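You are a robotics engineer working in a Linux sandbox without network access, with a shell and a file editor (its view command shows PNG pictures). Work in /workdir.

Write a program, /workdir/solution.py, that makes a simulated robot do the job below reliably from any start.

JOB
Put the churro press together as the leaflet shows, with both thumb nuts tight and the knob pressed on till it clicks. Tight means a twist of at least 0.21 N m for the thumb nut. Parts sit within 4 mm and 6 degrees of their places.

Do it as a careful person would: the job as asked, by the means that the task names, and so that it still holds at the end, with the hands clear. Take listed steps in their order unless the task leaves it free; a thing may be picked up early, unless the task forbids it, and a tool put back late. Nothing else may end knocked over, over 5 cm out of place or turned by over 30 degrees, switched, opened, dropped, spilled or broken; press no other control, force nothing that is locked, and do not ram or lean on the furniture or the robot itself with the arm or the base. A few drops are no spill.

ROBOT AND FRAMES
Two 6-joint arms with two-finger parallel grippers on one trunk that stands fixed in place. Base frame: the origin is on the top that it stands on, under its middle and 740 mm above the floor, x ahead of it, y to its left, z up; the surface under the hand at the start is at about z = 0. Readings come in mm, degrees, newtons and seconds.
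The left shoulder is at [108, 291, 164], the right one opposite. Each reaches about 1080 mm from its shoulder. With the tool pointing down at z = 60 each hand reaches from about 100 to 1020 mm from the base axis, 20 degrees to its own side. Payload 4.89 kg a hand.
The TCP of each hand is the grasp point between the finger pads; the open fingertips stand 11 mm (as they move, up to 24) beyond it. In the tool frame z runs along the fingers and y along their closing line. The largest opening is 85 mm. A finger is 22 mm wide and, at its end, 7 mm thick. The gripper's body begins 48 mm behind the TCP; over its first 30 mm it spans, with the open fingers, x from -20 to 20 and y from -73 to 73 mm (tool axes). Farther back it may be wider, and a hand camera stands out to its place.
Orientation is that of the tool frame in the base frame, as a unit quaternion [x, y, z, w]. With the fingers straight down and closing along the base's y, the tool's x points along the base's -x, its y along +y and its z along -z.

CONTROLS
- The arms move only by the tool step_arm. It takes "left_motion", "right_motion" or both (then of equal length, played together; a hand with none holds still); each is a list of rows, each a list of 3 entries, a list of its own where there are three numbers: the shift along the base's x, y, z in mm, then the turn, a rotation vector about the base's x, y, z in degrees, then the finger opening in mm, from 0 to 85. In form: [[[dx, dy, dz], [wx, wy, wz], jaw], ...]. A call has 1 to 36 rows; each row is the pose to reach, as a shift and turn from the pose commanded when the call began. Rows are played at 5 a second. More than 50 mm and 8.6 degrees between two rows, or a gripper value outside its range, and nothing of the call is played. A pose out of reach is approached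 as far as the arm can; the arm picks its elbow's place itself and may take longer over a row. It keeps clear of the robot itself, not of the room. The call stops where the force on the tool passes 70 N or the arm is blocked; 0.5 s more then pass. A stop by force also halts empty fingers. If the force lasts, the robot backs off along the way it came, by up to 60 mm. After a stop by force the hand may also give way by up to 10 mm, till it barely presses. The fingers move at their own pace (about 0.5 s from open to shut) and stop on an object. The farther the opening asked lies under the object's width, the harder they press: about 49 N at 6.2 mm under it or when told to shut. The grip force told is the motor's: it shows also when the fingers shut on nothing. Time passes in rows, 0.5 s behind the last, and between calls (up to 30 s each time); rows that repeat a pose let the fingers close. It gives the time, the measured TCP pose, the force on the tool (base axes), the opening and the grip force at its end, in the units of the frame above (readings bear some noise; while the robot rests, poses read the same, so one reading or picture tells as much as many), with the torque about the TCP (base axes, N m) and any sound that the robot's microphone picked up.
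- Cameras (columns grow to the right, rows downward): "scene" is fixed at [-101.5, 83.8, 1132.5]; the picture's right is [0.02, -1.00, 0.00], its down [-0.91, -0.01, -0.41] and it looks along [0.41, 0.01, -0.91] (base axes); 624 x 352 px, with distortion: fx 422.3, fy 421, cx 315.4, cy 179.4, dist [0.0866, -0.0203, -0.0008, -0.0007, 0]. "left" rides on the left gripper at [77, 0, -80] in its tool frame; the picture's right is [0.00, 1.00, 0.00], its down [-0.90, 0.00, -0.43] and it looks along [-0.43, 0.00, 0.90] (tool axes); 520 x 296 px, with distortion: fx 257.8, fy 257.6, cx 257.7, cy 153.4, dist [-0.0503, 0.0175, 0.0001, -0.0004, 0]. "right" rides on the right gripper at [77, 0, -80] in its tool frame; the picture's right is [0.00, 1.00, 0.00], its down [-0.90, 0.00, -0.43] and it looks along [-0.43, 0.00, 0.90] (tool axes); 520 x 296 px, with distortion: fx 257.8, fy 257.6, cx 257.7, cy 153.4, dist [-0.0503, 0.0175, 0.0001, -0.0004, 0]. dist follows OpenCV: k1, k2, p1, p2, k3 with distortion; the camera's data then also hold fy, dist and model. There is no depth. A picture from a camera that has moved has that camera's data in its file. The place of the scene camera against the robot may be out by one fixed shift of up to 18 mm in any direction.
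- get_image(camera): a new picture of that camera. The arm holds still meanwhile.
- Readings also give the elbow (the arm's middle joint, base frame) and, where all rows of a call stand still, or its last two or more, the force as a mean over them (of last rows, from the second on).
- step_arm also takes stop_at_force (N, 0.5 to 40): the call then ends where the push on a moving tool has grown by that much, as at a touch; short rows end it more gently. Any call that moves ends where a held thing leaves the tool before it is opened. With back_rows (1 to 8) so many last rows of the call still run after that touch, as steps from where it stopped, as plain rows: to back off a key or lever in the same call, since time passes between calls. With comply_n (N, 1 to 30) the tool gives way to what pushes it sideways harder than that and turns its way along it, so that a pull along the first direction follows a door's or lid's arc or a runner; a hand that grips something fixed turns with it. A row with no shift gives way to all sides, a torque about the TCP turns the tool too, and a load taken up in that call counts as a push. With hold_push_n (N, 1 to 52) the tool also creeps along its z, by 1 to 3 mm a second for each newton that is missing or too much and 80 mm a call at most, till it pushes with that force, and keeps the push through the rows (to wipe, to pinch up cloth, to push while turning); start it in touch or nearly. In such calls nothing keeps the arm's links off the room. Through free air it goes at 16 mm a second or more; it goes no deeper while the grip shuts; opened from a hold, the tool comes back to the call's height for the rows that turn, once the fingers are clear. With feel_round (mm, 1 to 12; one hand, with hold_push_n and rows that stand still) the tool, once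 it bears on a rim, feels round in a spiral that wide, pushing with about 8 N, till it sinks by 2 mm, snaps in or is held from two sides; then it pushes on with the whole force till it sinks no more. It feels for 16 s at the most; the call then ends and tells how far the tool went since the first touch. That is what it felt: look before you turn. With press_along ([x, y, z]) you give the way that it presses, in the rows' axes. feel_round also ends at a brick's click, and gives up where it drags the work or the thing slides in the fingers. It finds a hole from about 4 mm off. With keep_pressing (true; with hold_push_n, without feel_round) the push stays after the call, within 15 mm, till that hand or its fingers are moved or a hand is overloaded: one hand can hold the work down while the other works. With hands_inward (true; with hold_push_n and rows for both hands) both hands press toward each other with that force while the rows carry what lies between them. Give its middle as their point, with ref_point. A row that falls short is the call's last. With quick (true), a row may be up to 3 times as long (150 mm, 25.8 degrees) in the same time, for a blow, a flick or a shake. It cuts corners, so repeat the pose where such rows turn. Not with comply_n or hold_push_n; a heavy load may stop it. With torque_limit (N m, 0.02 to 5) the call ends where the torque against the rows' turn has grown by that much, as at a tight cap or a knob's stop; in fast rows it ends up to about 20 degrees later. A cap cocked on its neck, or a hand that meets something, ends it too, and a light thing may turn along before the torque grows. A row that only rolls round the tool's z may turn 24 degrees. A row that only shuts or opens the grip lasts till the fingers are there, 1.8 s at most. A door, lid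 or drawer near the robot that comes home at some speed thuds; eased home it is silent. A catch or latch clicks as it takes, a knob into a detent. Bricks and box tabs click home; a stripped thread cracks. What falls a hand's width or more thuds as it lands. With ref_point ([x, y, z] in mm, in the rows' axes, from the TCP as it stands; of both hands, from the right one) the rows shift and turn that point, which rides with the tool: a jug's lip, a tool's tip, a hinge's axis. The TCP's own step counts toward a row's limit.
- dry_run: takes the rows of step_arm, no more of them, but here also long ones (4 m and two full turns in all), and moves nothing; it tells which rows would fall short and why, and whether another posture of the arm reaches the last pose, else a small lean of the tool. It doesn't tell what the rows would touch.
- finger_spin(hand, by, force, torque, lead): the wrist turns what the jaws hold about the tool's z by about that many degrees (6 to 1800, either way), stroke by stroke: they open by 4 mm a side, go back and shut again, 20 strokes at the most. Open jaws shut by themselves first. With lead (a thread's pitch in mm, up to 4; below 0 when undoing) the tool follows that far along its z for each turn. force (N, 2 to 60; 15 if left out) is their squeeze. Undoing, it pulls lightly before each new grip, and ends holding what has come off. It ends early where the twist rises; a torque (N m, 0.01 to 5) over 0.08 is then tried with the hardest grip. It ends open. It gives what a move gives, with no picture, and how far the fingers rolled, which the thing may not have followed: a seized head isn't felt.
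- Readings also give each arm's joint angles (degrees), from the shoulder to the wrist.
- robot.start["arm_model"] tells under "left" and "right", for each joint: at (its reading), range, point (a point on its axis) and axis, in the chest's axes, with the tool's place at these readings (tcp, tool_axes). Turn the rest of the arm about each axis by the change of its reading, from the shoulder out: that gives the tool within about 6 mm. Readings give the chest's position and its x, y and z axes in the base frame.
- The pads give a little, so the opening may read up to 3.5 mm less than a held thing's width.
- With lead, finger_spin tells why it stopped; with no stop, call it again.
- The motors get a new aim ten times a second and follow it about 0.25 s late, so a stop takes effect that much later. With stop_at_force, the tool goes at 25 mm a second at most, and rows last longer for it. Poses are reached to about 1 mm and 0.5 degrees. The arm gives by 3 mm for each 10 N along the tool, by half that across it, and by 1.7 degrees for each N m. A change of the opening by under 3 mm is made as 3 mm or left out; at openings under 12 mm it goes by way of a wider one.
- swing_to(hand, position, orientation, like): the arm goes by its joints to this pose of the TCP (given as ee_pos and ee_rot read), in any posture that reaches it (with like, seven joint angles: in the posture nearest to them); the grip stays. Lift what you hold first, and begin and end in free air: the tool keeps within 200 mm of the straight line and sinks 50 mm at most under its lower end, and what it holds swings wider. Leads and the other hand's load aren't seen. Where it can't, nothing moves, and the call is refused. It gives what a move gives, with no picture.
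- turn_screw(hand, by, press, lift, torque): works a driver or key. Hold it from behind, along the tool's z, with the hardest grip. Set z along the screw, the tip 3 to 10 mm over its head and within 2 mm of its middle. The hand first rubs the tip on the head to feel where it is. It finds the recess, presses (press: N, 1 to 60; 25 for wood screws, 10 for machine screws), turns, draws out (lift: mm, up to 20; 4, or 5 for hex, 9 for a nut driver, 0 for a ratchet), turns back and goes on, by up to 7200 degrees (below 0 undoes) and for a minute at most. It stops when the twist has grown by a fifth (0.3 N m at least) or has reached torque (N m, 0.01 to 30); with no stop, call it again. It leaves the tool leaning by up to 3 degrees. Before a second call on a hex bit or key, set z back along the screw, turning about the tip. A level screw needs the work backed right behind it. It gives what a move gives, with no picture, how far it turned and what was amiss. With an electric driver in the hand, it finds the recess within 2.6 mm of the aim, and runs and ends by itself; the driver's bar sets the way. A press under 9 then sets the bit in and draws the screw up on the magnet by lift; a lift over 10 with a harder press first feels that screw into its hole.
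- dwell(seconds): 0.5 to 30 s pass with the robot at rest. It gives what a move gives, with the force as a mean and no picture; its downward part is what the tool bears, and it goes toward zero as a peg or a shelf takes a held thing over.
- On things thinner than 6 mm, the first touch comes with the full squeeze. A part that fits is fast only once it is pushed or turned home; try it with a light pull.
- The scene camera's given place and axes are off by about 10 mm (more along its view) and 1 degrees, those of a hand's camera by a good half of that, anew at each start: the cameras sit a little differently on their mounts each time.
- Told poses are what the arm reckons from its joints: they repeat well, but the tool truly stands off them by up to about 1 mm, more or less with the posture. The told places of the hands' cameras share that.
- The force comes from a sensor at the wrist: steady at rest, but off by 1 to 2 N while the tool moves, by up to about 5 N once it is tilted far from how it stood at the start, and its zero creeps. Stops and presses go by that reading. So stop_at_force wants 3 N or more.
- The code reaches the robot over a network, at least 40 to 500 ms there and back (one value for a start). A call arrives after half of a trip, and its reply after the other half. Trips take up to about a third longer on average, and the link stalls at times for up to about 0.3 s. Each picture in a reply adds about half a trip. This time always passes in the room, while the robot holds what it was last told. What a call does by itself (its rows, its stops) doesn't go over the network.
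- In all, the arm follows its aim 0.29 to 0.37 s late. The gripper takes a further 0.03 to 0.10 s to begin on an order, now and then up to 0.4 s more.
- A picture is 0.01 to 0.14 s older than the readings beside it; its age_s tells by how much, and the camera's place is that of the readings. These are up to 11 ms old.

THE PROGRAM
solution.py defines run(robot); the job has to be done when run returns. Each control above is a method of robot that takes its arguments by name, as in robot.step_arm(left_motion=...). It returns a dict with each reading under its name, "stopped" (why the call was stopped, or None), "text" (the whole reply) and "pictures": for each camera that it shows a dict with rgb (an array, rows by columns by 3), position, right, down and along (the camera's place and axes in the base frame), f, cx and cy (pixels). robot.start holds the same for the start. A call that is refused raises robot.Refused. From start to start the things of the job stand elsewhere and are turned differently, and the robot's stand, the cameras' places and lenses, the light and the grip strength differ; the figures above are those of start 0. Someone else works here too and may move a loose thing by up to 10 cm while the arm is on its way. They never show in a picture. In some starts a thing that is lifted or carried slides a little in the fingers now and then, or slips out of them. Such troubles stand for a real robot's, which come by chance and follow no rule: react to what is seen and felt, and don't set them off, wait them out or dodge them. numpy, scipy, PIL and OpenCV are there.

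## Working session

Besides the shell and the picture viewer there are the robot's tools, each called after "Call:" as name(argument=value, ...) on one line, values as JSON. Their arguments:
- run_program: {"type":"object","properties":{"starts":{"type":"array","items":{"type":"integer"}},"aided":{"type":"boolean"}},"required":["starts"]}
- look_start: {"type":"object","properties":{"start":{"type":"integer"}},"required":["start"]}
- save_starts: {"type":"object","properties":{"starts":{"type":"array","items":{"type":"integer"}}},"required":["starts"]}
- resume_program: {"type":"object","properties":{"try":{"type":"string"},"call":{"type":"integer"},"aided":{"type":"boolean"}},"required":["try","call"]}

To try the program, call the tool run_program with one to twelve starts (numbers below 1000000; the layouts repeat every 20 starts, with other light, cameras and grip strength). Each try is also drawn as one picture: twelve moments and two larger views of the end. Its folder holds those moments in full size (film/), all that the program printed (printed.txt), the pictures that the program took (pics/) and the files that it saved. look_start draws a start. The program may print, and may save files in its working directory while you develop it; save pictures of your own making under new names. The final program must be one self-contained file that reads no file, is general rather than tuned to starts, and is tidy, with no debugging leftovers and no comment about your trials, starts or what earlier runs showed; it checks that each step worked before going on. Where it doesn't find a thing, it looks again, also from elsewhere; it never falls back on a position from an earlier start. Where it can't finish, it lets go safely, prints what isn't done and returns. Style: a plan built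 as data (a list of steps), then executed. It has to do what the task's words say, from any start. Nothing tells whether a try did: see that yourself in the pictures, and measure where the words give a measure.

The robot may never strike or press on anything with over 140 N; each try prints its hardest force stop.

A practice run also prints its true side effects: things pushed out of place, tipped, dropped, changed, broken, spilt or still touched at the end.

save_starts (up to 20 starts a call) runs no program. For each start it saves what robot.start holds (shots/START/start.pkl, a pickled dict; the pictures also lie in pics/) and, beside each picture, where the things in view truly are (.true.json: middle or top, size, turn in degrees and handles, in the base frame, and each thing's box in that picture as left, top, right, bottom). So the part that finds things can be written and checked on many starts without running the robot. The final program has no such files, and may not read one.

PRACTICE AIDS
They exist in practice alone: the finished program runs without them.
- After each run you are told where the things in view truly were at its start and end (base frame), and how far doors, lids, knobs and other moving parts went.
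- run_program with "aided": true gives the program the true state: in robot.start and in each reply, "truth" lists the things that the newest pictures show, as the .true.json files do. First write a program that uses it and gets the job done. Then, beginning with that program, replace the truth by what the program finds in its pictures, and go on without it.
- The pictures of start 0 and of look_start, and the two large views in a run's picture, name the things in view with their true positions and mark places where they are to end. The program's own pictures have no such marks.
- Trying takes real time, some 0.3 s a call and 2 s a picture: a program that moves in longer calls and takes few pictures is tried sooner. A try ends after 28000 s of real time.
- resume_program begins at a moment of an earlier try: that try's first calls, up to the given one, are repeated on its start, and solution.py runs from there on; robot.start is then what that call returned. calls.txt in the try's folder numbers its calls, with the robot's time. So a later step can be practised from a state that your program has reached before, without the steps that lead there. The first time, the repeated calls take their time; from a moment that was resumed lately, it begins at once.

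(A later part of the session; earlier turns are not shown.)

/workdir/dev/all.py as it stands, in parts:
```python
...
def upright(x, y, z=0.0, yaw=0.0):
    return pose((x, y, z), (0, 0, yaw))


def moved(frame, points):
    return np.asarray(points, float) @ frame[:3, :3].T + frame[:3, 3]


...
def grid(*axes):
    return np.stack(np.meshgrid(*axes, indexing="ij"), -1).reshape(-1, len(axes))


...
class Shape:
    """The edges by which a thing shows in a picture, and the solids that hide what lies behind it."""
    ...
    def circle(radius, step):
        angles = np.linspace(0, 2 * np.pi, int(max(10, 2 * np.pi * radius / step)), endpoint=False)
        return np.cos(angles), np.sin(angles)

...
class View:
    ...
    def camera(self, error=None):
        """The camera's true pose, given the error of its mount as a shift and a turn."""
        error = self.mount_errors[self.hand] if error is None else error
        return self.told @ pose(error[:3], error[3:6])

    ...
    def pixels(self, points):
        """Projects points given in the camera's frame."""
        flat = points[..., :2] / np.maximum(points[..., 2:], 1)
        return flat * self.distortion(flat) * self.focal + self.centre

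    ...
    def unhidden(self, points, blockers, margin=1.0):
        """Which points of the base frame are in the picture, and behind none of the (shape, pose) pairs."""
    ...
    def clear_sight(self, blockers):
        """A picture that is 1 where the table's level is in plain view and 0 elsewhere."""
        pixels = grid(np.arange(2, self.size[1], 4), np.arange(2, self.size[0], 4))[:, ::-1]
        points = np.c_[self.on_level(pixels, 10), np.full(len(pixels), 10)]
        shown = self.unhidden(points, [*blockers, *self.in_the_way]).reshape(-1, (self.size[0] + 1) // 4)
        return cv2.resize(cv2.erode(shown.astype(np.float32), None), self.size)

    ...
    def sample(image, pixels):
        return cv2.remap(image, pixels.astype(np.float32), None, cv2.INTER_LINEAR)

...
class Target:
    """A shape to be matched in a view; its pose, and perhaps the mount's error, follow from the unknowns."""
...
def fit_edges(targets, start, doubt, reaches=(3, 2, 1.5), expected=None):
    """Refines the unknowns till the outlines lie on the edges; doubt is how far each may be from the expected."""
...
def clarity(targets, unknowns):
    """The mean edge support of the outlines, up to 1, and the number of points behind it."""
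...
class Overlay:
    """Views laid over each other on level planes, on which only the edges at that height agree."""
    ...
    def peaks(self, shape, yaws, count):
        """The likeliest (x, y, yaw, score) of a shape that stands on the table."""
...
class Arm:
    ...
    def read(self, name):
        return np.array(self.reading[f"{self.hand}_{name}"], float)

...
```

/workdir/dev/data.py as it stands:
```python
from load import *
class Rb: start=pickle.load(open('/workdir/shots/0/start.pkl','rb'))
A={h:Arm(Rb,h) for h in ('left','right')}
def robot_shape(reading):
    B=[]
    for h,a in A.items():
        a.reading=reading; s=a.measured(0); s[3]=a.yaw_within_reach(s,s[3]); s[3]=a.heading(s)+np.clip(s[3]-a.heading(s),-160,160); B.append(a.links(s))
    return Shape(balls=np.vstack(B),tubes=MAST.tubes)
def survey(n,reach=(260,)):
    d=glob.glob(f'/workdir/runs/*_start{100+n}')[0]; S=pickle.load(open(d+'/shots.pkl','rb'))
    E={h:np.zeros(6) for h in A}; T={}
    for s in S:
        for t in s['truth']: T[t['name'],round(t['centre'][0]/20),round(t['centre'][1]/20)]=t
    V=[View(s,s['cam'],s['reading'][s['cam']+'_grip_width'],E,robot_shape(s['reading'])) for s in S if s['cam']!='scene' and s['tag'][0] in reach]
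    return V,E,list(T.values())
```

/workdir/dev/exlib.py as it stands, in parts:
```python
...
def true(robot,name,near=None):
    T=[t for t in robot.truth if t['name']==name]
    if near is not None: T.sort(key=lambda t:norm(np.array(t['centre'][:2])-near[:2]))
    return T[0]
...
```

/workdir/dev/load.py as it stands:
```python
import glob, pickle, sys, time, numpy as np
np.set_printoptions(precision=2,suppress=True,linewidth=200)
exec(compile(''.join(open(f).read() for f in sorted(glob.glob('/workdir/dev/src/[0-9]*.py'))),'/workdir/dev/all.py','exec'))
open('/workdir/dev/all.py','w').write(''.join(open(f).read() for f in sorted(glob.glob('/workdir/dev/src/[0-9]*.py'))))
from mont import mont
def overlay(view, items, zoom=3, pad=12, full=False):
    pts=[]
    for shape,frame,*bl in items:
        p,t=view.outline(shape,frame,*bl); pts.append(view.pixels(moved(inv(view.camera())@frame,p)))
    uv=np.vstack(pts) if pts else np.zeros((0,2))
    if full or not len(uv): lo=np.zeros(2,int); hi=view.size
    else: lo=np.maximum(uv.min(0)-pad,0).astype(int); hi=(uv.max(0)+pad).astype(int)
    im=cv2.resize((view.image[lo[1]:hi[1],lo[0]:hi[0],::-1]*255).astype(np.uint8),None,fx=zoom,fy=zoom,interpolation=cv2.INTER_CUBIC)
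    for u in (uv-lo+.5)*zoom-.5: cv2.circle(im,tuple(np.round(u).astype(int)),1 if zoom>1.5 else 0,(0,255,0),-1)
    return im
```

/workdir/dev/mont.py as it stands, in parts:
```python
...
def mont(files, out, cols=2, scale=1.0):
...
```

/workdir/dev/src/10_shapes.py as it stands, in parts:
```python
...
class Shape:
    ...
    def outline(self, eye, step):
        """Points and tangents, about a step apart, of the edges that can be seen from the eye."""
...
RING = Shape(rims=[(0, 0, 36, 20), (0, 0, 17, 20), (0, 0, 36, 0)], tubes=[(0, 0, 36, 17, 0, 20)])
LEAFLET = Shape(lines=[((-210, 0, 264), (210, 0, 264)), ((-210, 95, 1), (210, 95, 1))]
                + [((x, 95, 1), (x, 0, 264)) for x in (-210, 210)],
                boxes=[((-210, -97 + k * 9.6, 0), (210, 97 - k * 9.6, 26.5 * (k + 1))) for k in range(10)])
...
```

View /workdir/work/m.png

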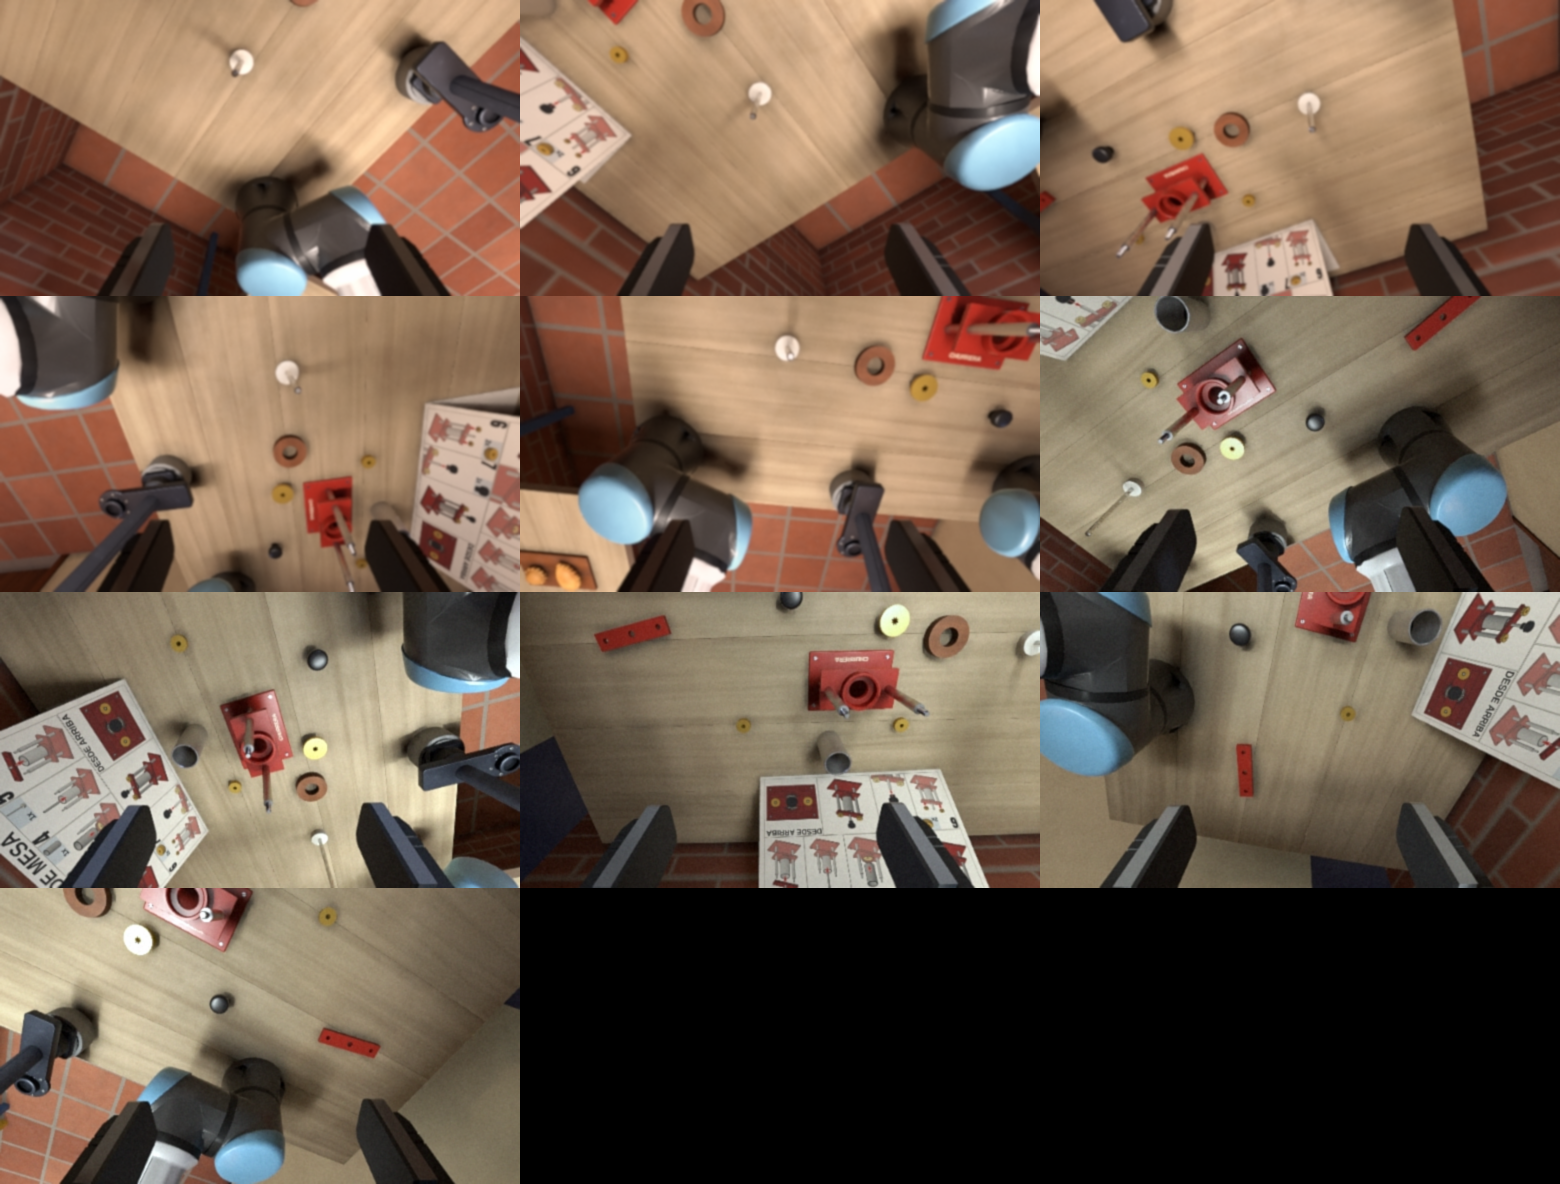

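```bash
cd /workdir/dev; cat > t5.py <<'EOF'
from data import *
SH={'star nozzle':NOZZLE,'press barrel':BARREL,'plunger':PLUNGER,'yoke bar':YOKE,'thumb nut':NUT,'plunger knob':KNOB,'wooden ring':RING,'leaflet':LEAFLET}
for n in map(int,sys.argv[1:]):
    V,E,T=survey(n); e,st=pickle.load(open(f'/workdir/work/cal{n}.pkl','rb')); E.update(e); t0=time.time()
    O=Overlay(V,[(STAND,st)],(300,0),(450,700),1.2); line=[]
    for name,sh in SH.items():
        yaws=np.arange(0,180,4) if sh is YOKE else np.arange(-180,180,3) if sh is LEAFLET else [0]
        if sh is LEAFLET: continue
        P=np.array(O.peaks(sh,yaws,8)); tr=[t['centre'][:2] for t in T if t['name']==name]
        d=cdist(P[:,:2],tr); ok=d.min(1)<8
        line.append(f"{name[-6:]} "+','.join(f'{p:.2f}' for p in P[ok,3])+'/'+f'{P[~ok,3][0]:.2f}'+('!' if ok[:len(tr)].sum()<len(tr) else ''))
    print(n,' | '.join(line),f'{time.time()-t0:.1f}',flush=True)
EOF
export OMP_NUM_THREADS=1; (python t5.py 0 1 2 3 4 5 6 7 8 9 > /tmp/a.txt &  python t5.py 10 11 12 13 14 15 16 17 18 19 > /tmp/b.txt; wait); cat /tmp/a.txt /tmp/b.txt
```

```text
10 nozzle 0.74/0.75! | barrel 0.86/0.39 | lunger 0.69/0.64 | ke bar 0.66/0.38 | mb nut 0.68,0.54/0.51 | r knob 0.79/0.72 | n ring 0.64/0.42 5.3Traceback (most recent call last):
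  File "/workdir/dev/t5.py", line 10, in <module>
    d=cdist(P[:,:2],tr); ok=d.min(1)<8
    raise ValueError('XB must be a 2-dimensional array.')
ValueError: XB must be a 2-dimensional array.
Traceback (most recent call last):
  File "/workdir/dev/t5.py", line 10, in <module>
    d=cdist(P[:,:2],tr); ok=d.min(1)<8
ValueError: XB must be a 2-dimensional array.
```

```bash
cd /workdir/dev; ls ../shots/0 ../shots/0/pics; python - <<'EOF'
from data import *
import json,collections
for n in range(20):
    V,E,T=survey(n)
    c=collections.Counter(t['name'] for t in T)
    if len(T)!=9: print(n,dict(c))
print(open(glob.glob('/workdir/shots/0/pics/*scene.true.json')[0]).read()[:500])
EOF
```

```text
../shots/0:
pics
start.pkl

../shots/0/pics:
000_left.json
000_left.png
000_left.true.json
000_right.json
000_right.png
000_right.true.json
000_scene.json
000_scene.png
000_scene.true.json
0 {'star nozzle': 1, 'press barrel': 1, 'plunger': 1, 'yoke bar': 1, 'thumb nut': 2, 'plunger knob': 1, 'leaflet': 1}
6 {'star nozzle': 1, 'press barrel': 1, 'yoke bar': 1, 'thumb nut': 2, 'plunger knob': 1, 'leaflet': 1, 'plunger': 1}
11 {'star nozzle': 1, 'press barrel': 1, 'plunger': 1, 'yoke bar': 1, 'thumb nut': 2, 'plunger knob': 1, 'leaflet': 1}
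13 {'star nozzle': 1, 'press barrel': 1, 'plunger': 1, 'yoke bar': 1, 'thumb nut': 2, 'plunger knob': 1, 'leaflet': 1}
16 {'star nozzle': 1, 'press barrel': 1, 'plunger': 1, 'yoke bar': 1, 'thumb nut': 2, 'plunger knob': 1, 'wooden ring': 1}
18 {'star nozzle': 1, 'press barrel': 1, 'plunger': 1, 'yoke bar': 1, 'thumb nut': 2, 'plunger knob': 1, 'leaflet': 1}
19 {'star nozzle': 1, 'press barrel': 1, 'plunger': 1, 'yoke bar': 1, 'thumb nut': 2, 'plunger knob': 1, 'leaflet': 1}
{"time_s": 0.0, "things": [{"name": "star nozzle", "centre": [288.0, 293.0, 12.0], "size": [50.0, 50.0, 23.0], "yaw": 153.0, "tilt": 0, "foot_top_z": [0.0, 23.0], "box": [236, 210, 255, 228]}, {"name": "press barrel", "centre": [307.0, -115.0, 50.0], "size": [51.0, 51.0, 100.0], "yaw": 32.0, "tilt": 0, "foot_top_z": [0.0, 100.0], "box": [383, 195, 408, 226]}, {"name": "plunger", "centre": [304.0, 215.0, 83.0], "size": [43.0, 43.0, 165.0], "yaw": -88.0, "tilt": 0, "foot_top_z": [0.0, 165.0], "box
```

```bash
cd /workdir/dev; cat > t4.py <<'EOF'
from data import *
ims=[]
for n in map(int,sys.argv[1:]):
    V,E,T=survey(n); e,st=pickle.load(open(f'/workdir/work/cal{n}.pkl','rb')); E.update(e)
    xs,ys=np.arange(760,-140,-2.),np.arange(640,-640,-2.)
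    P=grid(xs,ys); acc=[]
    for v in V:
        loc=moved(inv(v.camera()),np.c_[P,np.full(len(P),10)]); px=v.pixels(loc).reshape(len(xs),len(ys),2)
        w=v.sample(v.clear_sight([]),px)*((v.camera()[2,3]/norm(loc,axis=1))**8).reshape(len(xs),len(ys))
        acc.append((v.sample(v.image,px),w))
    im=sum(a*w[...,None] for a,w in acc)/(sum(w for a,w in acc)[...,None]+1e-9)
    im=(im[...,::-1]*255).astype(np.uint8).copy(); cv2.putText(im,str(n),(4,20),0,0.7,(0,255,0),2); ims.append(im)
mont(ims,'/workdir/work/m.png',3,0.85)
EOF
python t4.py 0 6 11 13 18 19 16 17 1
```

```text
(no output)
```

View /workdir/work/m.png

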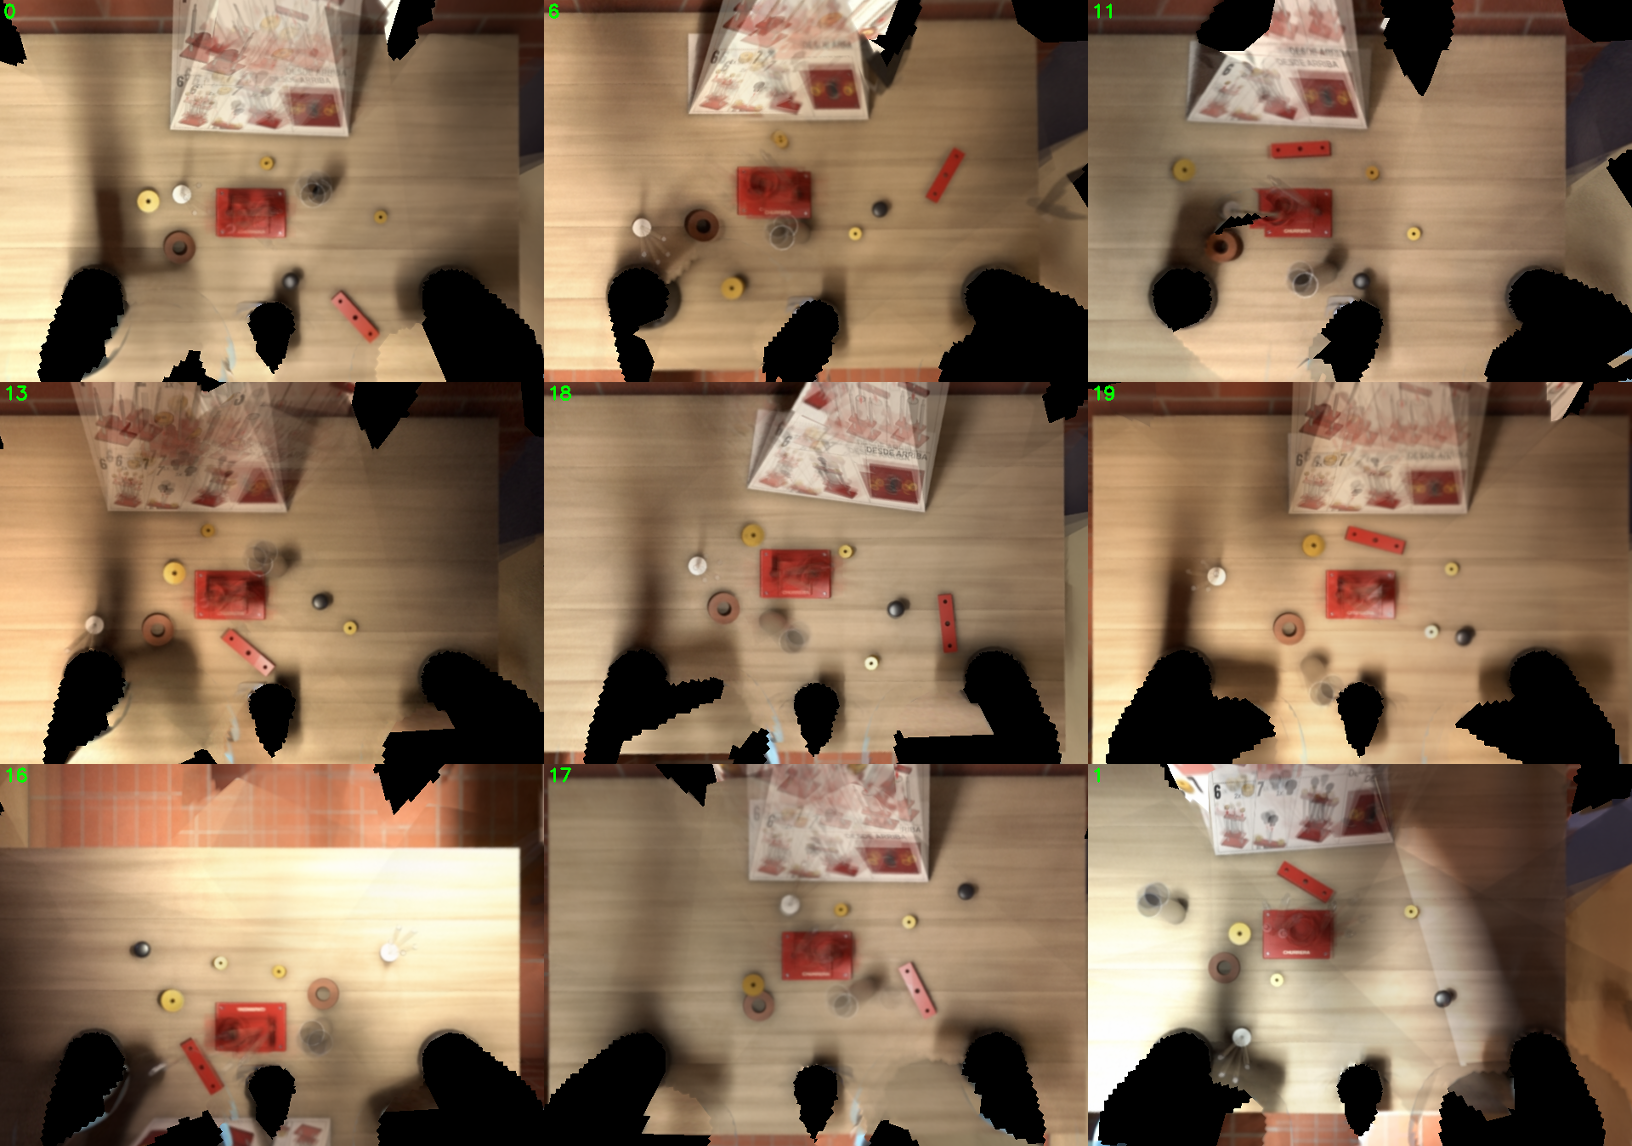

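```bash
cd /workdir/dev; python - <<'EOF'
s=open('data.py').read()
s=s.replace("    return V,E,list(T.values())","""    T=list(T.values())
    return V,E,T
def calibrated(n,reach=(260,)):
    V,E,T=survey(n,reach); e,st=pickle.load(open(f'/workdir/work/cal{n}.pkl','rb')); E.update(e)
    if not any(t['name']=='wooden ring' for t in T): T.append(dict(name='wooden ring',centre=[st[0,3]-80,st[1,3]+170,10],yaw=0,tilt=0))
    return V,E,T,st
SH={'star nozzle':NOZZLE,'press barrel':BARREL,'plunger':PLUNGER,'yoke bar':YOKE,'thumb nut':NUT,'plunger knob':KNOB,'wooden ring':RING}""")
open('data.py','w').write(s)
EOF
cat > t5.py <<'EOF'
from data import *
FACE={'star nozzle':(17,23,25),'press barrel':(12,90,25),'plunger':(14,17,21),'yoke bar':(11,12,30),'thumb nut':(10,14,15),'plunger knob':(12,30,19),'wooden ring':(26,20,36)}
out=[]
for n in map(int,sys.argv[1:]):
    V,E,T,st=calibrated(n); t0=time.time()
    O=Overlay(V,[(STAND,st)],(300,0),(450,700),1.2); line=[]
    for name,sh in SH.items():
        yaws=np.arange(0,180,4) if sh is YOKE else [0]
        for p in O.peaks(sh,yaws,6):
            TG=[Target(v,sh,lambda u:upright(u[0],u[1],0,u[2]),[(STAND,st)]) for v in V]
            u=fit_edges(TG,p[:3],np.array([5,5,5.]),(2,1.5)); q=clarity(TG,u)
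            d=[np.hypot(*(np.array(t['centre'][:2])-u[:2])) for t in T]; k=np.argmin(d); what=T[k]['name'] if d[k]<(12 if T[k]['name']==name else 60) else 'none'
            if what==name and d[k]>12: what='none'
            r,z,R=FACE[name]; c,s=Shape.circle(10,2.5); F=[]
            for v in V:
                cols=[]
                for rr,zz in ((r,z),(R+14,0)):
                    pts=np.c_[u[0]+rr*c,u[1]+rr*s,zz+0*c]; ok=v.unhidden(pts,[(STAND,st),*v.in_the_way])
                    if ok.sum()>8: cols.append(np.median(v.sample(v.image,v.pixels(moved(inv(v.camera()),pts[ok]))[None])[0],axis=0))
                if len(cols)==2:
                    l=np.log((cols[0]+.02)/(cols[1]+.02)); F.append([l[1],l[0]-l[1],l[2]-l[1]])
            out.append((n,name,what,p[3],q,u,d[k],np.array(F)))
    print(n,f'{time.time()-t0:.1f}',flush=True)
pickle.dump(out,open(f'/workdir/work/cand{sys.argv[1]}.pkl','wb'))
EOF
export OMP_NUM_THREADS=1; (python t5.py 0 1 2 3 4 5 6 7 8 9 > /tmp/a.txt &  python t5.py 10 11 12 13 14 15 16 17 18 19 > /tmp/b.txt; wait); cat /tmp/a.txt /tmp/b.txt | tr '\n' ' '
cat > t6.py <<'EOF'
from data import *
C=pickle.load(open('/workdir/work/cand0.pkl','rb'))+pickle.load(open('/workdir/work/cand10.pkl','rb'))
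def rng(a): return '%5.2f..%5.2f..%5.2f'%tuple(np.percentile(a,[0,50,100]))
for name in SH:
    print(name)
    for what in [*SH,'none']:
        c=[x for x in C if x[1]==name and x[2]==what and len(x[7])]
        if c: F=np.array([np.median(x[7],axis=0) for x in c]); print(f"  {'*' if what==name else ' '}{what:13}{len(c):3} peak",rng([x[3] for x in c]),'clar',rng([x[4][0] for x in c]),'L',rng(F[:,0]),'R',rng(F[:,1]),'B',rng(F[:,2]))
EOF
python t6.py
```

```text
0 8.1 1 7.2 2 7.3 3 7.4 4 7.8 5 7.4 6 7.4 7 7.3 8 7.5 9 7.5 10 8.1 11 6.9 12 7.3 13 7.7 14 7.5 15 7.5 16 7.4 17 7.6 18 7.4 19 7.6 star nozzle
  *star nozzle   19 peak  0.52.. 0.67.. 0.84 clar  0.61.. 0.75.. 0.88 L -0.07.. 0.03.. 0.35 R -0.06.. 0.06.. 0.12 B -0.60..-0.50..-0.17
   press barrel   8 peak  0.31.. 0.36.. 0.45 clar  0.25.. 0.35.. 0.47 L -0.81..-0.60..-0.19 R -0.00.. 0.02.. 0.11 B -0.07..-0.01.. 0.05
   plunger       19 peak  0.36.. 0.69.. 0.76 clar  0.23.. 0.50.. 0.64 L  0.06.. 0.38.. 0.61 R -0.13..-0.09..-0.06 B  0.12.. 0.15.. 0.18
   yoke bar       4 peak  0.29.. 0.31.. 0.35 clar  0.30.. 0.32.. 0.37 L -0.97..-0.86..-0.67 R  0.68.. 0.84.. 0.94 B -0.02.. 0.03.. 0.08
   thumb nut     12 peak  0.28.. 0.31.. 0.41 clar  0.21.. 0.28.. 0.33 L -0.14..-0.05.. 0.03 R -0.01.. 0.00.. 0.03 B -0.10..-0.03..-0.00
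   plunger knob  20 peak  0.45.. 0.65.. 0.73 clar  0.38.. 0.59.. 0.69 L -0.84..-0.71..-0.51 R -0.09..-0.01.. 0.06 B -0.05.. 0.08.. 0.18
   wooden ring   20 peak  0.35.. 0.47.. 0.56 clar  0.39.. 0.46.. 0.55 L -0.53..-0.21..-0.07 R  0.01.. 0.08.. 0.18 B -0.18..-0.02.. 0.03
   none          18 peak  0.28.. 0.33.. 0.60 clar  0.27.. 0.40.. 0.69 L -2.41..-0.61.. 0.13 R -0.01.. 0.44.. 1.19 B -0.44.. 0.06.. 0.14
press barrel
   star nozzle    9 peak  0.24.. 0.27.. 0.35 clar  0.10.. 0.17.. 0.40 L -0.10.. 0.05.. 0.28 R -0.09.. 0.02.. 0.09 B -0.49..-0.25.. 0.06
  *press barrel  20 peak  0.65.. 0.82.. 0.86 clar  0.50.. 0.69.. 0.80 L -1.11..-0.79..-0.49 R -0.11..-0.02.. 0.10 B -0.03.. 0.06.. 0.21
   plunger knob   3 peak  0.24.. 0.25.. 0.27 clar  0.20.. 0.23.. 0.34 L -0.48..-0.23.. 0.69 R -0.11..-0.07..-0.03 B  0.04.. 0.10.. 0.21
   wooden ring   15 peak  0.26.. 0.30.. 0.44 clar  0.12.. 0.25.. 0.32 L -0.80..-0.20..-0.08 R -0.07.. 0.02.. 0.22 B -0.12..-0.01.. 0.10
   none          63 peak  0.21.. 0.27.. 0.39 clar  0.08.. 0.20.. 0.37 L -1.41..-0.56.. 1.31 R -0.68.. 0.02.. 0.93 B -0.42.. 0.05.. 0.36
plunger
   star nozzle   19 peak  0.34.. 0.46.. 0.60 clar  0.15.. 0.22.. 0.26 L -0.06.. 0.12.. 0.38 R -0.07.. 0.05.. 0.12 B -0.59..-0.47..-0.16
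   press barrel   6 peak  0.28.. 0.36.. 0.42 clar  0.10.. 0.16.. 0.23 L -0.76..-0.70..-0.46 R  0.00.. 0.06.. 0.13 B -0.08..-0.03.. 0.02
  *plunger       19 peak  0.42.. 0.61.. 0.69 clar  0.50.. 0.64.. 0.76 L  0.08.. 0.46.. 0.68 R -0.13..-0.11..-0.07 B  0.14.. 0.16.. 0.19
   yoke bar       6 peak  0.31.. 0.33.. 0.37 clar  0.07.. 0.14.. 0.26 L -0.98..-0.85..-0.41 R  0.48.. 0.85.. 0.99 B -0.03..-0.00.. 0.05
   thumb nut     30 peak  0.28.. 0.41.. 0.51 clar  0.06.. 0.14.. 0.22 L -0.14..-0.04.. 0.14 R -0.10.. 0.03.. 0.08 B -0.38..-0.17.. 0.12
   plunger knob  20 peak  0.38.. 0.57.. 0.68 clar  0.14.. 0.22.. 0.31 L -1.15..-1.05..-0.79 R -0.10..-0.01.. 0.03 B  0.03.. 0.14.. 0.21
   wooden ring   18 peak  0.31.. 0.39.. 0.45 clar -0.04.. 0.03.. 0.12 L -0.66..-0.15.. 0.04 R -0.18..-0.03.. 0.20 B -0.15.. 0.01.. 0.07
   none           2 peak  0.32.. 0.35.. 0.37 clar  0.11.. 0.18.. 0.25 L -0.68..-0.52..-0.35 R  0.10.. 0.27.. 0.43 B -0.06.. 0.04.. 0.13
yoke bar
   press barrel   1 peak  0.33.. 0.33.. 0.33 clar  0.21.. 0.21.. 0.21 L  0.22.. 0.22.. 0.22 R -0.04..-0.04..-0.04 B  0.02.. 0.02.. 0.02
   plunger        1 peak  0.29.. 0.29.. 0.29 clar  0.27.. 0.27.. 0.27 L -0.13..-0.13..-0.13 R  0.05.. 0.05.. 0.05 B -0.04..-0.04..-0.04
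  *yoke bar      20 peak  0.60.. 0.66.. 0.73 clar  0.58.. 0.77.. 0.84 L -0.96..-0.85..-0.28 R  0.36.. 0.86.. 0.98 B -0.03.. 0.01.. 0.12
   thumb nut      1 peak  0.36.. 0.36.. 0.36 clar  0.23.. 0.23.. 0.23 L -0.23..-0.23..-0.23 R  0.02.. 0.02.. 0.02 B  0.05.. 0.05.. 0.05
   none          92 peak  0.29.. 0.35.. 0.51 clar  0.14.. 0.29.. 0.42 L -1.77..-0.09.. 0.35 R -0.16.. 0.01.. 1.11 B -0.11.. 0.01.. 0.18
thumb nut
   press barrel   1 peak  0.44.. 0.44.. 0.44 clar  0.37.. 0.37.. 0.37 L -0.94..-0.94..-0.94 R  0.07.. 0.07.. 0.07 B -0.06..-0.06..-0.06
   plunger        4 peak  0.35.. 0.38.. 0.41 clar  0.24.. 0.30.. 0.37 L  0.38.. 0.40.. 0.44 R -0.10..-0.09..-0.08 B  0.13.. 0.13.. 0.15
   yoke bar      34 peak  0.33.. 0.40.. 0.46 clar  0.25.. 0.41.. 0.53 L -0.97..-0.78.. 0.14 R  0.11.. 0.83.. 1.00 B -0.06.. 0.01.. 0.15
  *thumb nut     39 peak  0.41.. 0.60.. 0.72 clar  0.41.. 0.66.. 0.80 L -0.24.. 0.05.. 0.46 R -0.17.. 0.05.. 0.11 B -0.53..-0.44.. 0.19
   plunger knob  20 peak  0.36.. 0.50.. 0.69 clar  0.25.. 0.44.. 0.59 L -1.08..-0.64..-0.24 R -0.14..-0.09..-0.00 B  0.09.. 0.18.. 0.23
   wooden ring   19 peak  0.33.. 0.44.. 0.52 clar  0.26.. 0.37.. 0.43 L -1.49..-0.13.. 0.09 R -0.26..-0.18.. 0.21 B -0.22.. 0.06.. 0.21
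   none           3 peak  0.34.. 0.37.. 0.40 clar  0.19.. 0.28.. 0.29 L -0.72..-0.70.. 0.06 R  0.02.. 0.11.. 0.65 B -0.09.. 0.11.. 0.19
plunger knob
   star nozzle   18 peak  0.33.. 0.45.. 0.54 clar  0.30.. 0.40.. 0.45 L -0.06.. 0.11.. 0.37 R -0.08.. 0.04.. 0.13 B -0.57..-0.40..-0.13
   press barrel   4 peak  0.39.. 0.40.. 0.43 clar  0.32.. 0.36.. 0.42 L -0.90..-0.70..-0.59 R -0.01.. 0.01.. 0.11 B -0.07.. 0.03.. 0.17
   plunger       19 peak  0.45.. 0.65.. 0.75 clar  0.40.. 0.62.. 0.81 L  0.08.. 0.43.. 0.67 R -0.13..-0.10..-0.07 B  0.12.. 0.15.. 0.19
   yoke bar       3 peak  0.38.. 0.40.. 0.42 clar  0.26.. 0.37.. 0.42 L -0.80..-0.78..-0.76 R  0.74.. 0.82.. 0.85 B -0.01..-0.00.. 0.07
   thumb nut     26 peak  0.31.. 0.49.. 0.64 clar  0.24.. 0.40.. 0.60 L -0.20.. 0.02.. 0.31 R -0.14.. 0.01.. 0.10 B -0.45..-0.20.. 0.09
  *plunger knob  20 peak  0.64.. 0.74.. 0.83 clar  0.65.. 0.79.. 0.89 L -1.13..-0.91..-0.45 R -0.12..-0.07.. 0.03 B  0.11.. 0.18.. 0.22
   wooden ring   20 peak  0.44.. 0.59.. 0.65 clar  0.17.. 0.35.. 0.47 L -1.49..-0.16..-0.03 R -0.18..-0.07.. 0.34 B -0.30.. 0.03.. 0.12
   none          10 peak  0.33.. 0.38.. 0.44 clar  0.18.. 0.41.. 0.58 L -2.22..-0.28.. 0.14 R  0.05.. 0.25.. 1.05 B -0.14..-0.01.. 0.18
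wooden ring
   star nozzle   19 peak  0.27.. 0.33.. 0.42 clar  0.24.. 0.33.. 0.41 L -0.15..-0.05.. 0.10 R -0.02.. 0.02.. 0.06 B -0.46..-0.18..-0.03
   press barrel  12 peak  0.22.. 0.26.. 0.33 clar  0.15.. 0.23.. 0.34 L -0.52..-0.33..-0.09 R -0.03.. 0.02.. 0.06 B -0.05.. 0.00.. 0.03
   plunger        8 peak  0.21.. 0.25.. 0.30 clar  0.17.. 0.23.. 0.28 L -0.12..-0.08..-0.01 R -0.02.. 0.00.. 0.02 B -0.01.. 0.00.. 0.03
   yoke bar       1 peak  0.24.. 0.24.. 0.24 clar  0.26.. 0.26.. 0.26 L  0.33.. 0.33.. 0.33 R -0.33..-0.33..-0.33 B  0.02.. 0.02.. 0.02
   thumb nut      2 peak  0.22.. 0.23.. 0.23 clar  0.18.. 0.21.. 0.24 L -0.09..-0.07..-0.04 R -0.00..-0.00.. 0.00 B -0.02..-0.01..-0.01
   plunger knob  19 peak  0.23.. 0.28.. 0.34 clar  0.16.. 0.29.. 0.37 L -0.74..-0.13..-0.05 R -0.01.. 0.00.. 0.05 B -0.02.. 0.01.. 0.02
  *wooden ring   20 peak  0.48.. 0.62.. 0.69 clar  0.57.. 0.72.. 0.80 L -0.72..-0.40..-0.14 R  0.18.. 0.23.. 0.33 B -0.18..-0.06.. 0.02
   none          39 peak  0.21.. 0.25.. 0.32 clar  0.21.. 0.39.. 0.48 L -2.23..-1.13..-0.05 R  0.04.. 0.77.. 1.10 B -0.18..-0.06.. 0.13
```

```bash
cd /workdir/dev; cat > t7.py <<'EOF'
from data import *
ims=[]
for n in map(int,sys.argv[1:]):
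    V,E,T,st=calibrated(n)
    t=[t for t in T if t['name']=='leaflet']
    if t: t=t[0]; fr=upright(*t['centre'][:2],0,t['yaw']+180); print(t)
    else: fr=upright(-160,0,0,-90)
    vs=sorted(V,key=lambda v:-len(v.outline(LEAFLET,fr)[0]))[:3]
    ims+=[overlay(v,[(LEAFLET,fr)],zoom=1,full=True) for v in vs]
mont(ims,'/workdir/work/m.png',3,1.0)
EOF
sed -i 's/((-210, 95, 1), (210, 95, 1))\]/((-210, 97, 1), (210, 97, 1))]/; s/((x, 95, 1), (x, 0, 264))/((x, 97, 1), (x, 0, 264))/' src/10_shapes.py
python t7.py 0 18 16
```

```text
{'name': 'leaflet', 'centre': [546.0, 27.0, 133.0], 'size': [420.0, 193.0, 265.0], 'yaw': -92.0, 'tilt': 0, 'foot_top_z': [0.0, 265.0]}
{'name': 'leaflet', 'centre': [580.0, -60.0, 133.0], 'size': [420.0, 193.0, 265.0], 'yaw': -98.0, 'tilt': 0, 'foot_top_z': [0.0, 265.0]}
```

View /workdir/work/m.png

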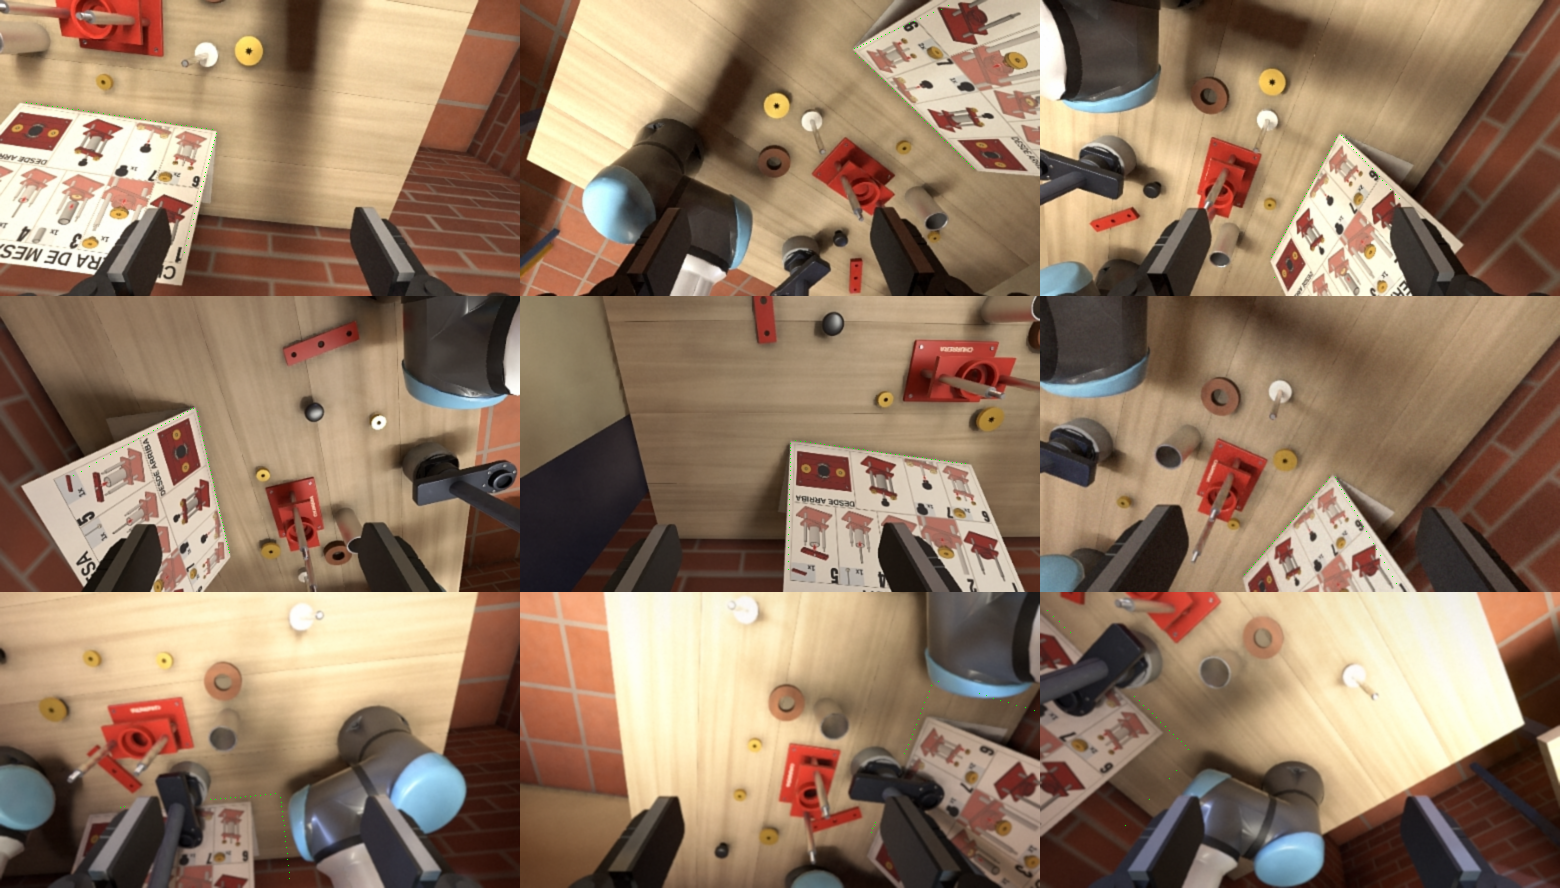

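```bash
cd /workdir/dev; python - <<'EOF'
from data import *
for n in range(20):
    E,st=pickle.load(open(f'/workdir/work/cal{n}.pkl','rb')); print(n,E['left'],E['right'])
EOF
grep -v "^$" ../runs/013_start0/printed.txt | cut -c1-260 | tail -22
```

```text
0 [ 0.71 -1.77 -3.2   0.1  -0.68  0.42] [-3.   -2.76 -7.44 -0.19  0.45 -0.23]
1 [ 7.7  -1.77 -3.73 -0.   -0.09 -0.01] [-5.42  0.2  -1.22  0.41  1.23 -0.46]
2 [-6.4  -3.03 12.6   0.24 -0.27  0.38] [  8.62 -10.02  13.72  -1.1    0.33  -0.05]
3 [-5.02 -6.76  4.49  0.17 -0.1  -0.11] [ 2.21 -1.51  9.21 -0.7  -0.5   0.69]
4 [ 0.8   3.31 -5.67  0.12  0.15  0.51] [-0.39 -3.14  1.95  0.25 -0.04 -0.4 ]
5 [ 1.76 -0.29  3.04 -0.5  -0.64  0.38] [-2.17  6.2  -4.77  0.7  -0.3   0.18]
6 [ 3.83  3.85 13.42  0.07  0.44  0.18] [ 1.91  1.97 10.38  0.16  0.38 -0.72]
7 [ 0.69 -1.49  0.13  0.27 -0.53  0.04] [ 0.48  6.09  0.01 -0.21 -0.3   0.02]
8 [-0.53  1.11 -3.78  0.92 -0.09  0.46] [ 0.38 -3.45  8.09 -0.58 -0.33 -0.31]
9 [-3.67  3.73  1.62 -0.02 -0.38 -0.23] [ 1.61 -5.09  1.57 -0.9   0.24  0.15]
10 [-0.28 -0.37 13.03 -0.43 -0.32  0.  ] [-3.78 -2.53  5.26  0.06 -0.36  0.35]
11 [ 3.13  0.83 -0.75  0.17 -0.09 -0.02] [ 0.64  3.6  -7.17 -0.21 -0.45 -0.  ]
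12 [-1.21 -0.08  3.31  0.01  0.24 -0.16] [-6.67  3.72  1.63  0.54  1.57 -0.35]
13 [ 1.71 -0.71  2.72 -0.44  0.65 -0.49] [ 0.62  3.23  0.73  0.53 -0.06  0.07]
14 [-2.48  2.91 -2.06  0.3   0.15  0.39] [ 1.92  0.69  0.8   0.46 -0.25 -0.15]
15 [-6.3  -2.61 -4.34  0.35 -0.09  0.41] [ 8.27  1.28  4.84 -0.1   0.04  0.35]
16 [ 5.06  5.05 11.43 -0.    0.4  -0.23] [-1.63  1.32  6.46 -0.5  -0.09  0.03]
17 [ 8.54 -1.11  4.11  0.01 -0.4  -0.32] [ 2.01 -0.86 -2.98  0.13  0.53 -0.06]
18 [-1.08  2.7  22.82  0.02 -0.3  -0.39] [-1.2  -6.58  6.12  0.24  0.26  0.27]
19 [-2.63 -4.06  9.65 -0.28  0.06  0.25] [ 5.8  -4.93  7.11  0.19  0.58  0.18]
  246.2 step_arm r {'stop_at_force': 10} [260.2, 49.1, 289.7] F [-0.2, -0.2, -0.6] T [0.01, -0.03, -0.04] w 50.4 0.1  
  249.1 step_arm r  [249.2, -254.7, 330.3] F [0.0, 0.0, -0.1] T [-0.01, 0.02, -0.02] w 50.4 0.1  
  250.3 step_arm r  [249.4, -254.7, 330.3] F [0.0, 0.1, -0.1] T [-0.01, 0.02, -0.04] w 53.6 0.0  
  252.4 step_arm r  [249.1, -254.3, 85.1] F [0.2, 0.0, 0.3] T [0.01, 0.01, 0.0] w 53.6 0.0  
FIT thumb nut [ 250.45 -255.6    95.01] [250.0, -255.0, 8.0] 95.0 (np.float64(0.787988263176998), 86)
  253.7 step_arm r  [250.2, -256.0, 47.5] F [-0.2, 0.1, 0.1] T [-0.02, -0.04, -0.02] w 53.6 0.0  
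FIT thumb nut [ 250.86 -255.56   97.94] [250.0, -255.0, 8.0] 95.0 (np.float64(0.8029253764303462), 106)
  255.1 step_arm r  [250.2, -255.8, 47.2] F [0.2, 0.1, 0.1] T [-0.01, 0.03, -0.02] w 53.6 0.1  
  256.7 step_arm r {'stop_at_force': 5.0} [250.3, -255.7, 28.2] F [0.2, -0.1, 0.3] T [0.02, 0.04, -0.01] w 53.6 0.1  
  258.7 step_arm r  [250.3, -255.7, 28.3] F [-0.2, 0.0, 0.5] T [-0.04, 0.0, -0.01] w 29.6 48.0  
  260.4 step_arm r  [250.1, -255.9, 58.4] F [0.0, 0.1, -0.8] T [0.01, 0.0, -0.03] w 29.6 47.8  
  263.0 step_arm r  [250.9, -255.6, 308.9] F [0.1, 0.3, -1.4] T [-0.05, -0.01, -0.04] w 29.6 47.7  
  265.8 step_arm r  [260.6, -2.1, 297.6] F [-0.1, 0.0, -0.9] T [0.0, -0.02, -0.03] w 29.2 45.5  
  269.1 step_arm r {'stop_at_force': 5.0} [260.9, -2.1, 240.0] F [-0.3, 0.0, -0.2] T [-0.01, -0.02, 0.0] w 29.2 45.8  
HELD [ 0.47  0.   -0.35  0.09  0.85 -0.  ] (np.float64(0.5657190249772874), 73)
STAND [0.06 0.09 0.1  0.14] (np.float64(0.742480102333788), 166)
AIM [260.7   -3.06 240.73  90.     0.85  -0.09] [-0.15 -0.62  0.76 -0.04  0.87 -0.1 ]
  270.6 step_arm r  [260.8, -2.8, 240.8] F [-0.2, 0.5, -0.1] T [-0.06, -0.02, -0.01] w 29.2 45.6  
  275.0 step_arm r {'stop_at_force': 5.0} [260.6, -3.3, 227.6] F [0.3, 0.0, 0.3] T [-0.01, 0.05, -0.03] w 29.2 45.2 stopped in row 17 (right hand): the force on the tool changed by as much as was asked; the commanded 
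bottom at 198.86992417370323 28.73007582629677
[{'name': 'thumb nut', 'centre': [260.0, -2.0, 206.0], 'size': [30.0, 30.0, 15.0], 'yaw': 163.0, 'tilt': 0, 'foot_top_z': [199.0, 214.0]}, {'name': 'thumb nut', 'centre': [377.0, 12.0, 8.0], 'size': [30.0, 30.0, 15.0], 'yaw': -134.0, 'tilt': 0, 'foot_top_z': [
  276.3 step_arm r  [260.6, -3.3, 227.6] F [0.2, -0.2, 0.6] T [0.03, 0.07, -0.04] w 29.2 45.3  
```

```bash
cd /workdir/dev; grep -n -i -E "left the|leaves|thud|heard" ../runs/013_start0/printed.txt | cut -c1-600; grep -n -B6 -A3 -i -E "left the" ../runs/013_start0/printed.txt | cut -c1-220 | head -30; tail -n 12 ../runs/013_start0/calls.txt | cut -c1-200
```

```text
140 258.7 s step_arm
141 258.9 s get_image
142 260.4 s step_arm
143 263.0 s step_arm
144 265.8 s step_arm
145 269.1 s step_arm
146 269.4 s get_image
147 270.6 s step_arm
148 270.8 s get_image
149 275.0 s step_arm
150 275.2 s get_image
151 276.3 s step_arm
```

```bash
cd /workdir/dev; head -n 30 ../runs/013_start0/printed.txt | cut -c1-330
```

```text
  241.8 step_arm r  [260.5, 49.7, 199.6] F [-0.3, 0.2, 0.0] T [-0.04, -0.04, 0.01] w 50.4 0.0  
  246.2 step_arm r {'stop_at_force': 10} [260.2, 49.1, 289.7] F [-0.2, -0.2, -0.6] T [0.01, -0.03, -0.04] w 50.4 0.1  
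  249.1 step_arm r  [249.2, -254.7, 330.3] F [0.0, 0.0, -0.1] T [-0.01, 0.02, -0.02] w 50.4 0.1  
  250.3 step_arm r  [249.4, -254.7, 330.3] F [0.0, 0.1, -0.1] T [-0.01, 0.02, -0.04] w 53.6 0.0  
  252.4 step_arm r  [249.1, -254.3, 85.1] F [0.2, 0.0, 0.3] T [0.01, 0.01, 0.0] w 53.6 0.0  
FIT thumb nut [ 250.45 -255.6    95.01] [250.0, -255.0, 8.0] 95.0 (np.float64(0.787988263176998), 86)
  253.7 step_arm r  [250.2, -256.0, 47.5] F [-0.2, 0.1, 0.1] T [-0.02, -0.04, -0.02] w 53.6 0.0  
FIT thumb nut [ 250.86 -255.56   97.94] [250.0, -255.0, 8.0] 95.0 (np.float64(0.8029253764303462), 106)
  255.1 step_arm r  [250.2, -255.8, 47.2] F [0.2, 0.1, 0.1] T [-0.01, 0.03, -0.02] w 53.6 0.1  
  256.7 step_arm r {'stop_at_force': 5.0} [250.3, -255.7, 28.2] F [0.2, -0.1, 0.3] T [0.02, 0.04, -0.01] w 53.6 0.1  
  258.7 step_arm r  [250.3, -255.7, 28.3] F [-0.2, 0.0, 0.5] T [-0.04, 0.0, -0.01] w 29.6 48.0  
  260.4 step_arm r  [250.1, -255.9, 58.4] F [0.0, 0.1, -0.8] T [0.01, 0.0, -0.03] w 29.6 47.8  
  263.0 step_arm r  [250.9, -255.6, 308.9] F [0.1, 0.3, -1.4] T [-0.05, -0.01, -0.04] w 29.6 47.7  
  265.8 step_arm r  [260.6, -2.1, 297.6] F [-0.1, 0.0, -0.9] T [0.0, -0.02, -0.03] w 29.2 45.5  
  269.1 step_arm r {'stop_at_force': 5.0} [260.9, -2.1, 240.0] F [-0.3, 0.0, -0.2] T [-0.01, -0.02, 0.0] w 29.2 45.8  
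HELD [ 0.47  0.   -0.35  0.09  0.85 -0.  ] (np.float64(0.5657190249772874), 73)
STAND [0.06 0.09 0.1  0.14] (np.float64(0.742480102333788), 166)
AIM [260.7   -3.06 240.73  90.     0.85  -0.09] [-0.15 -0.62  0.76 -0.04  0.87 -0.1 ]
  270.6 step_arm r  [260.8, -2.8, 240.8] F [-0.2, 0.5, -0.1] T [-0.06, -0.02, -0.01] w 29.2 45.6  
  275.0 step_arm r {'stop_at_force': 5.0} [260.6, -3.3, 227.6] F [0.3, 0.0, 0.3] T [-0.01, 0.05, -0.03] w 29.2 45.2 stopped in row 17 (right hand): the force on the tool changed by as much as was asked; the commanded 
bottom at 198.86992417370323 28.73007582629677
[{'name': 'thumb nut', 'centre': [260.0, -2.0, 206.0], 'size': [30.0, 30.0, 15.0], 'yaw': 163.0, 'tilt': 0, 'foot_top_z': [199.0, 214.0]}, {'name': 'thumb nut', 'centre': [377.0, 12.0, 8.0], 'size': [30.0, 30.0, 15.0], 'yaw': -134.0, 'tilt': 0, 'foot_top_z': [0.0, 15.0]}]
  276.3 step_arm r  [260.6, -3.3, 227.6] F [0.2, -0.2, 0.6] T [0.03, 0.07, -0.04] w 29.2 45.3  
```

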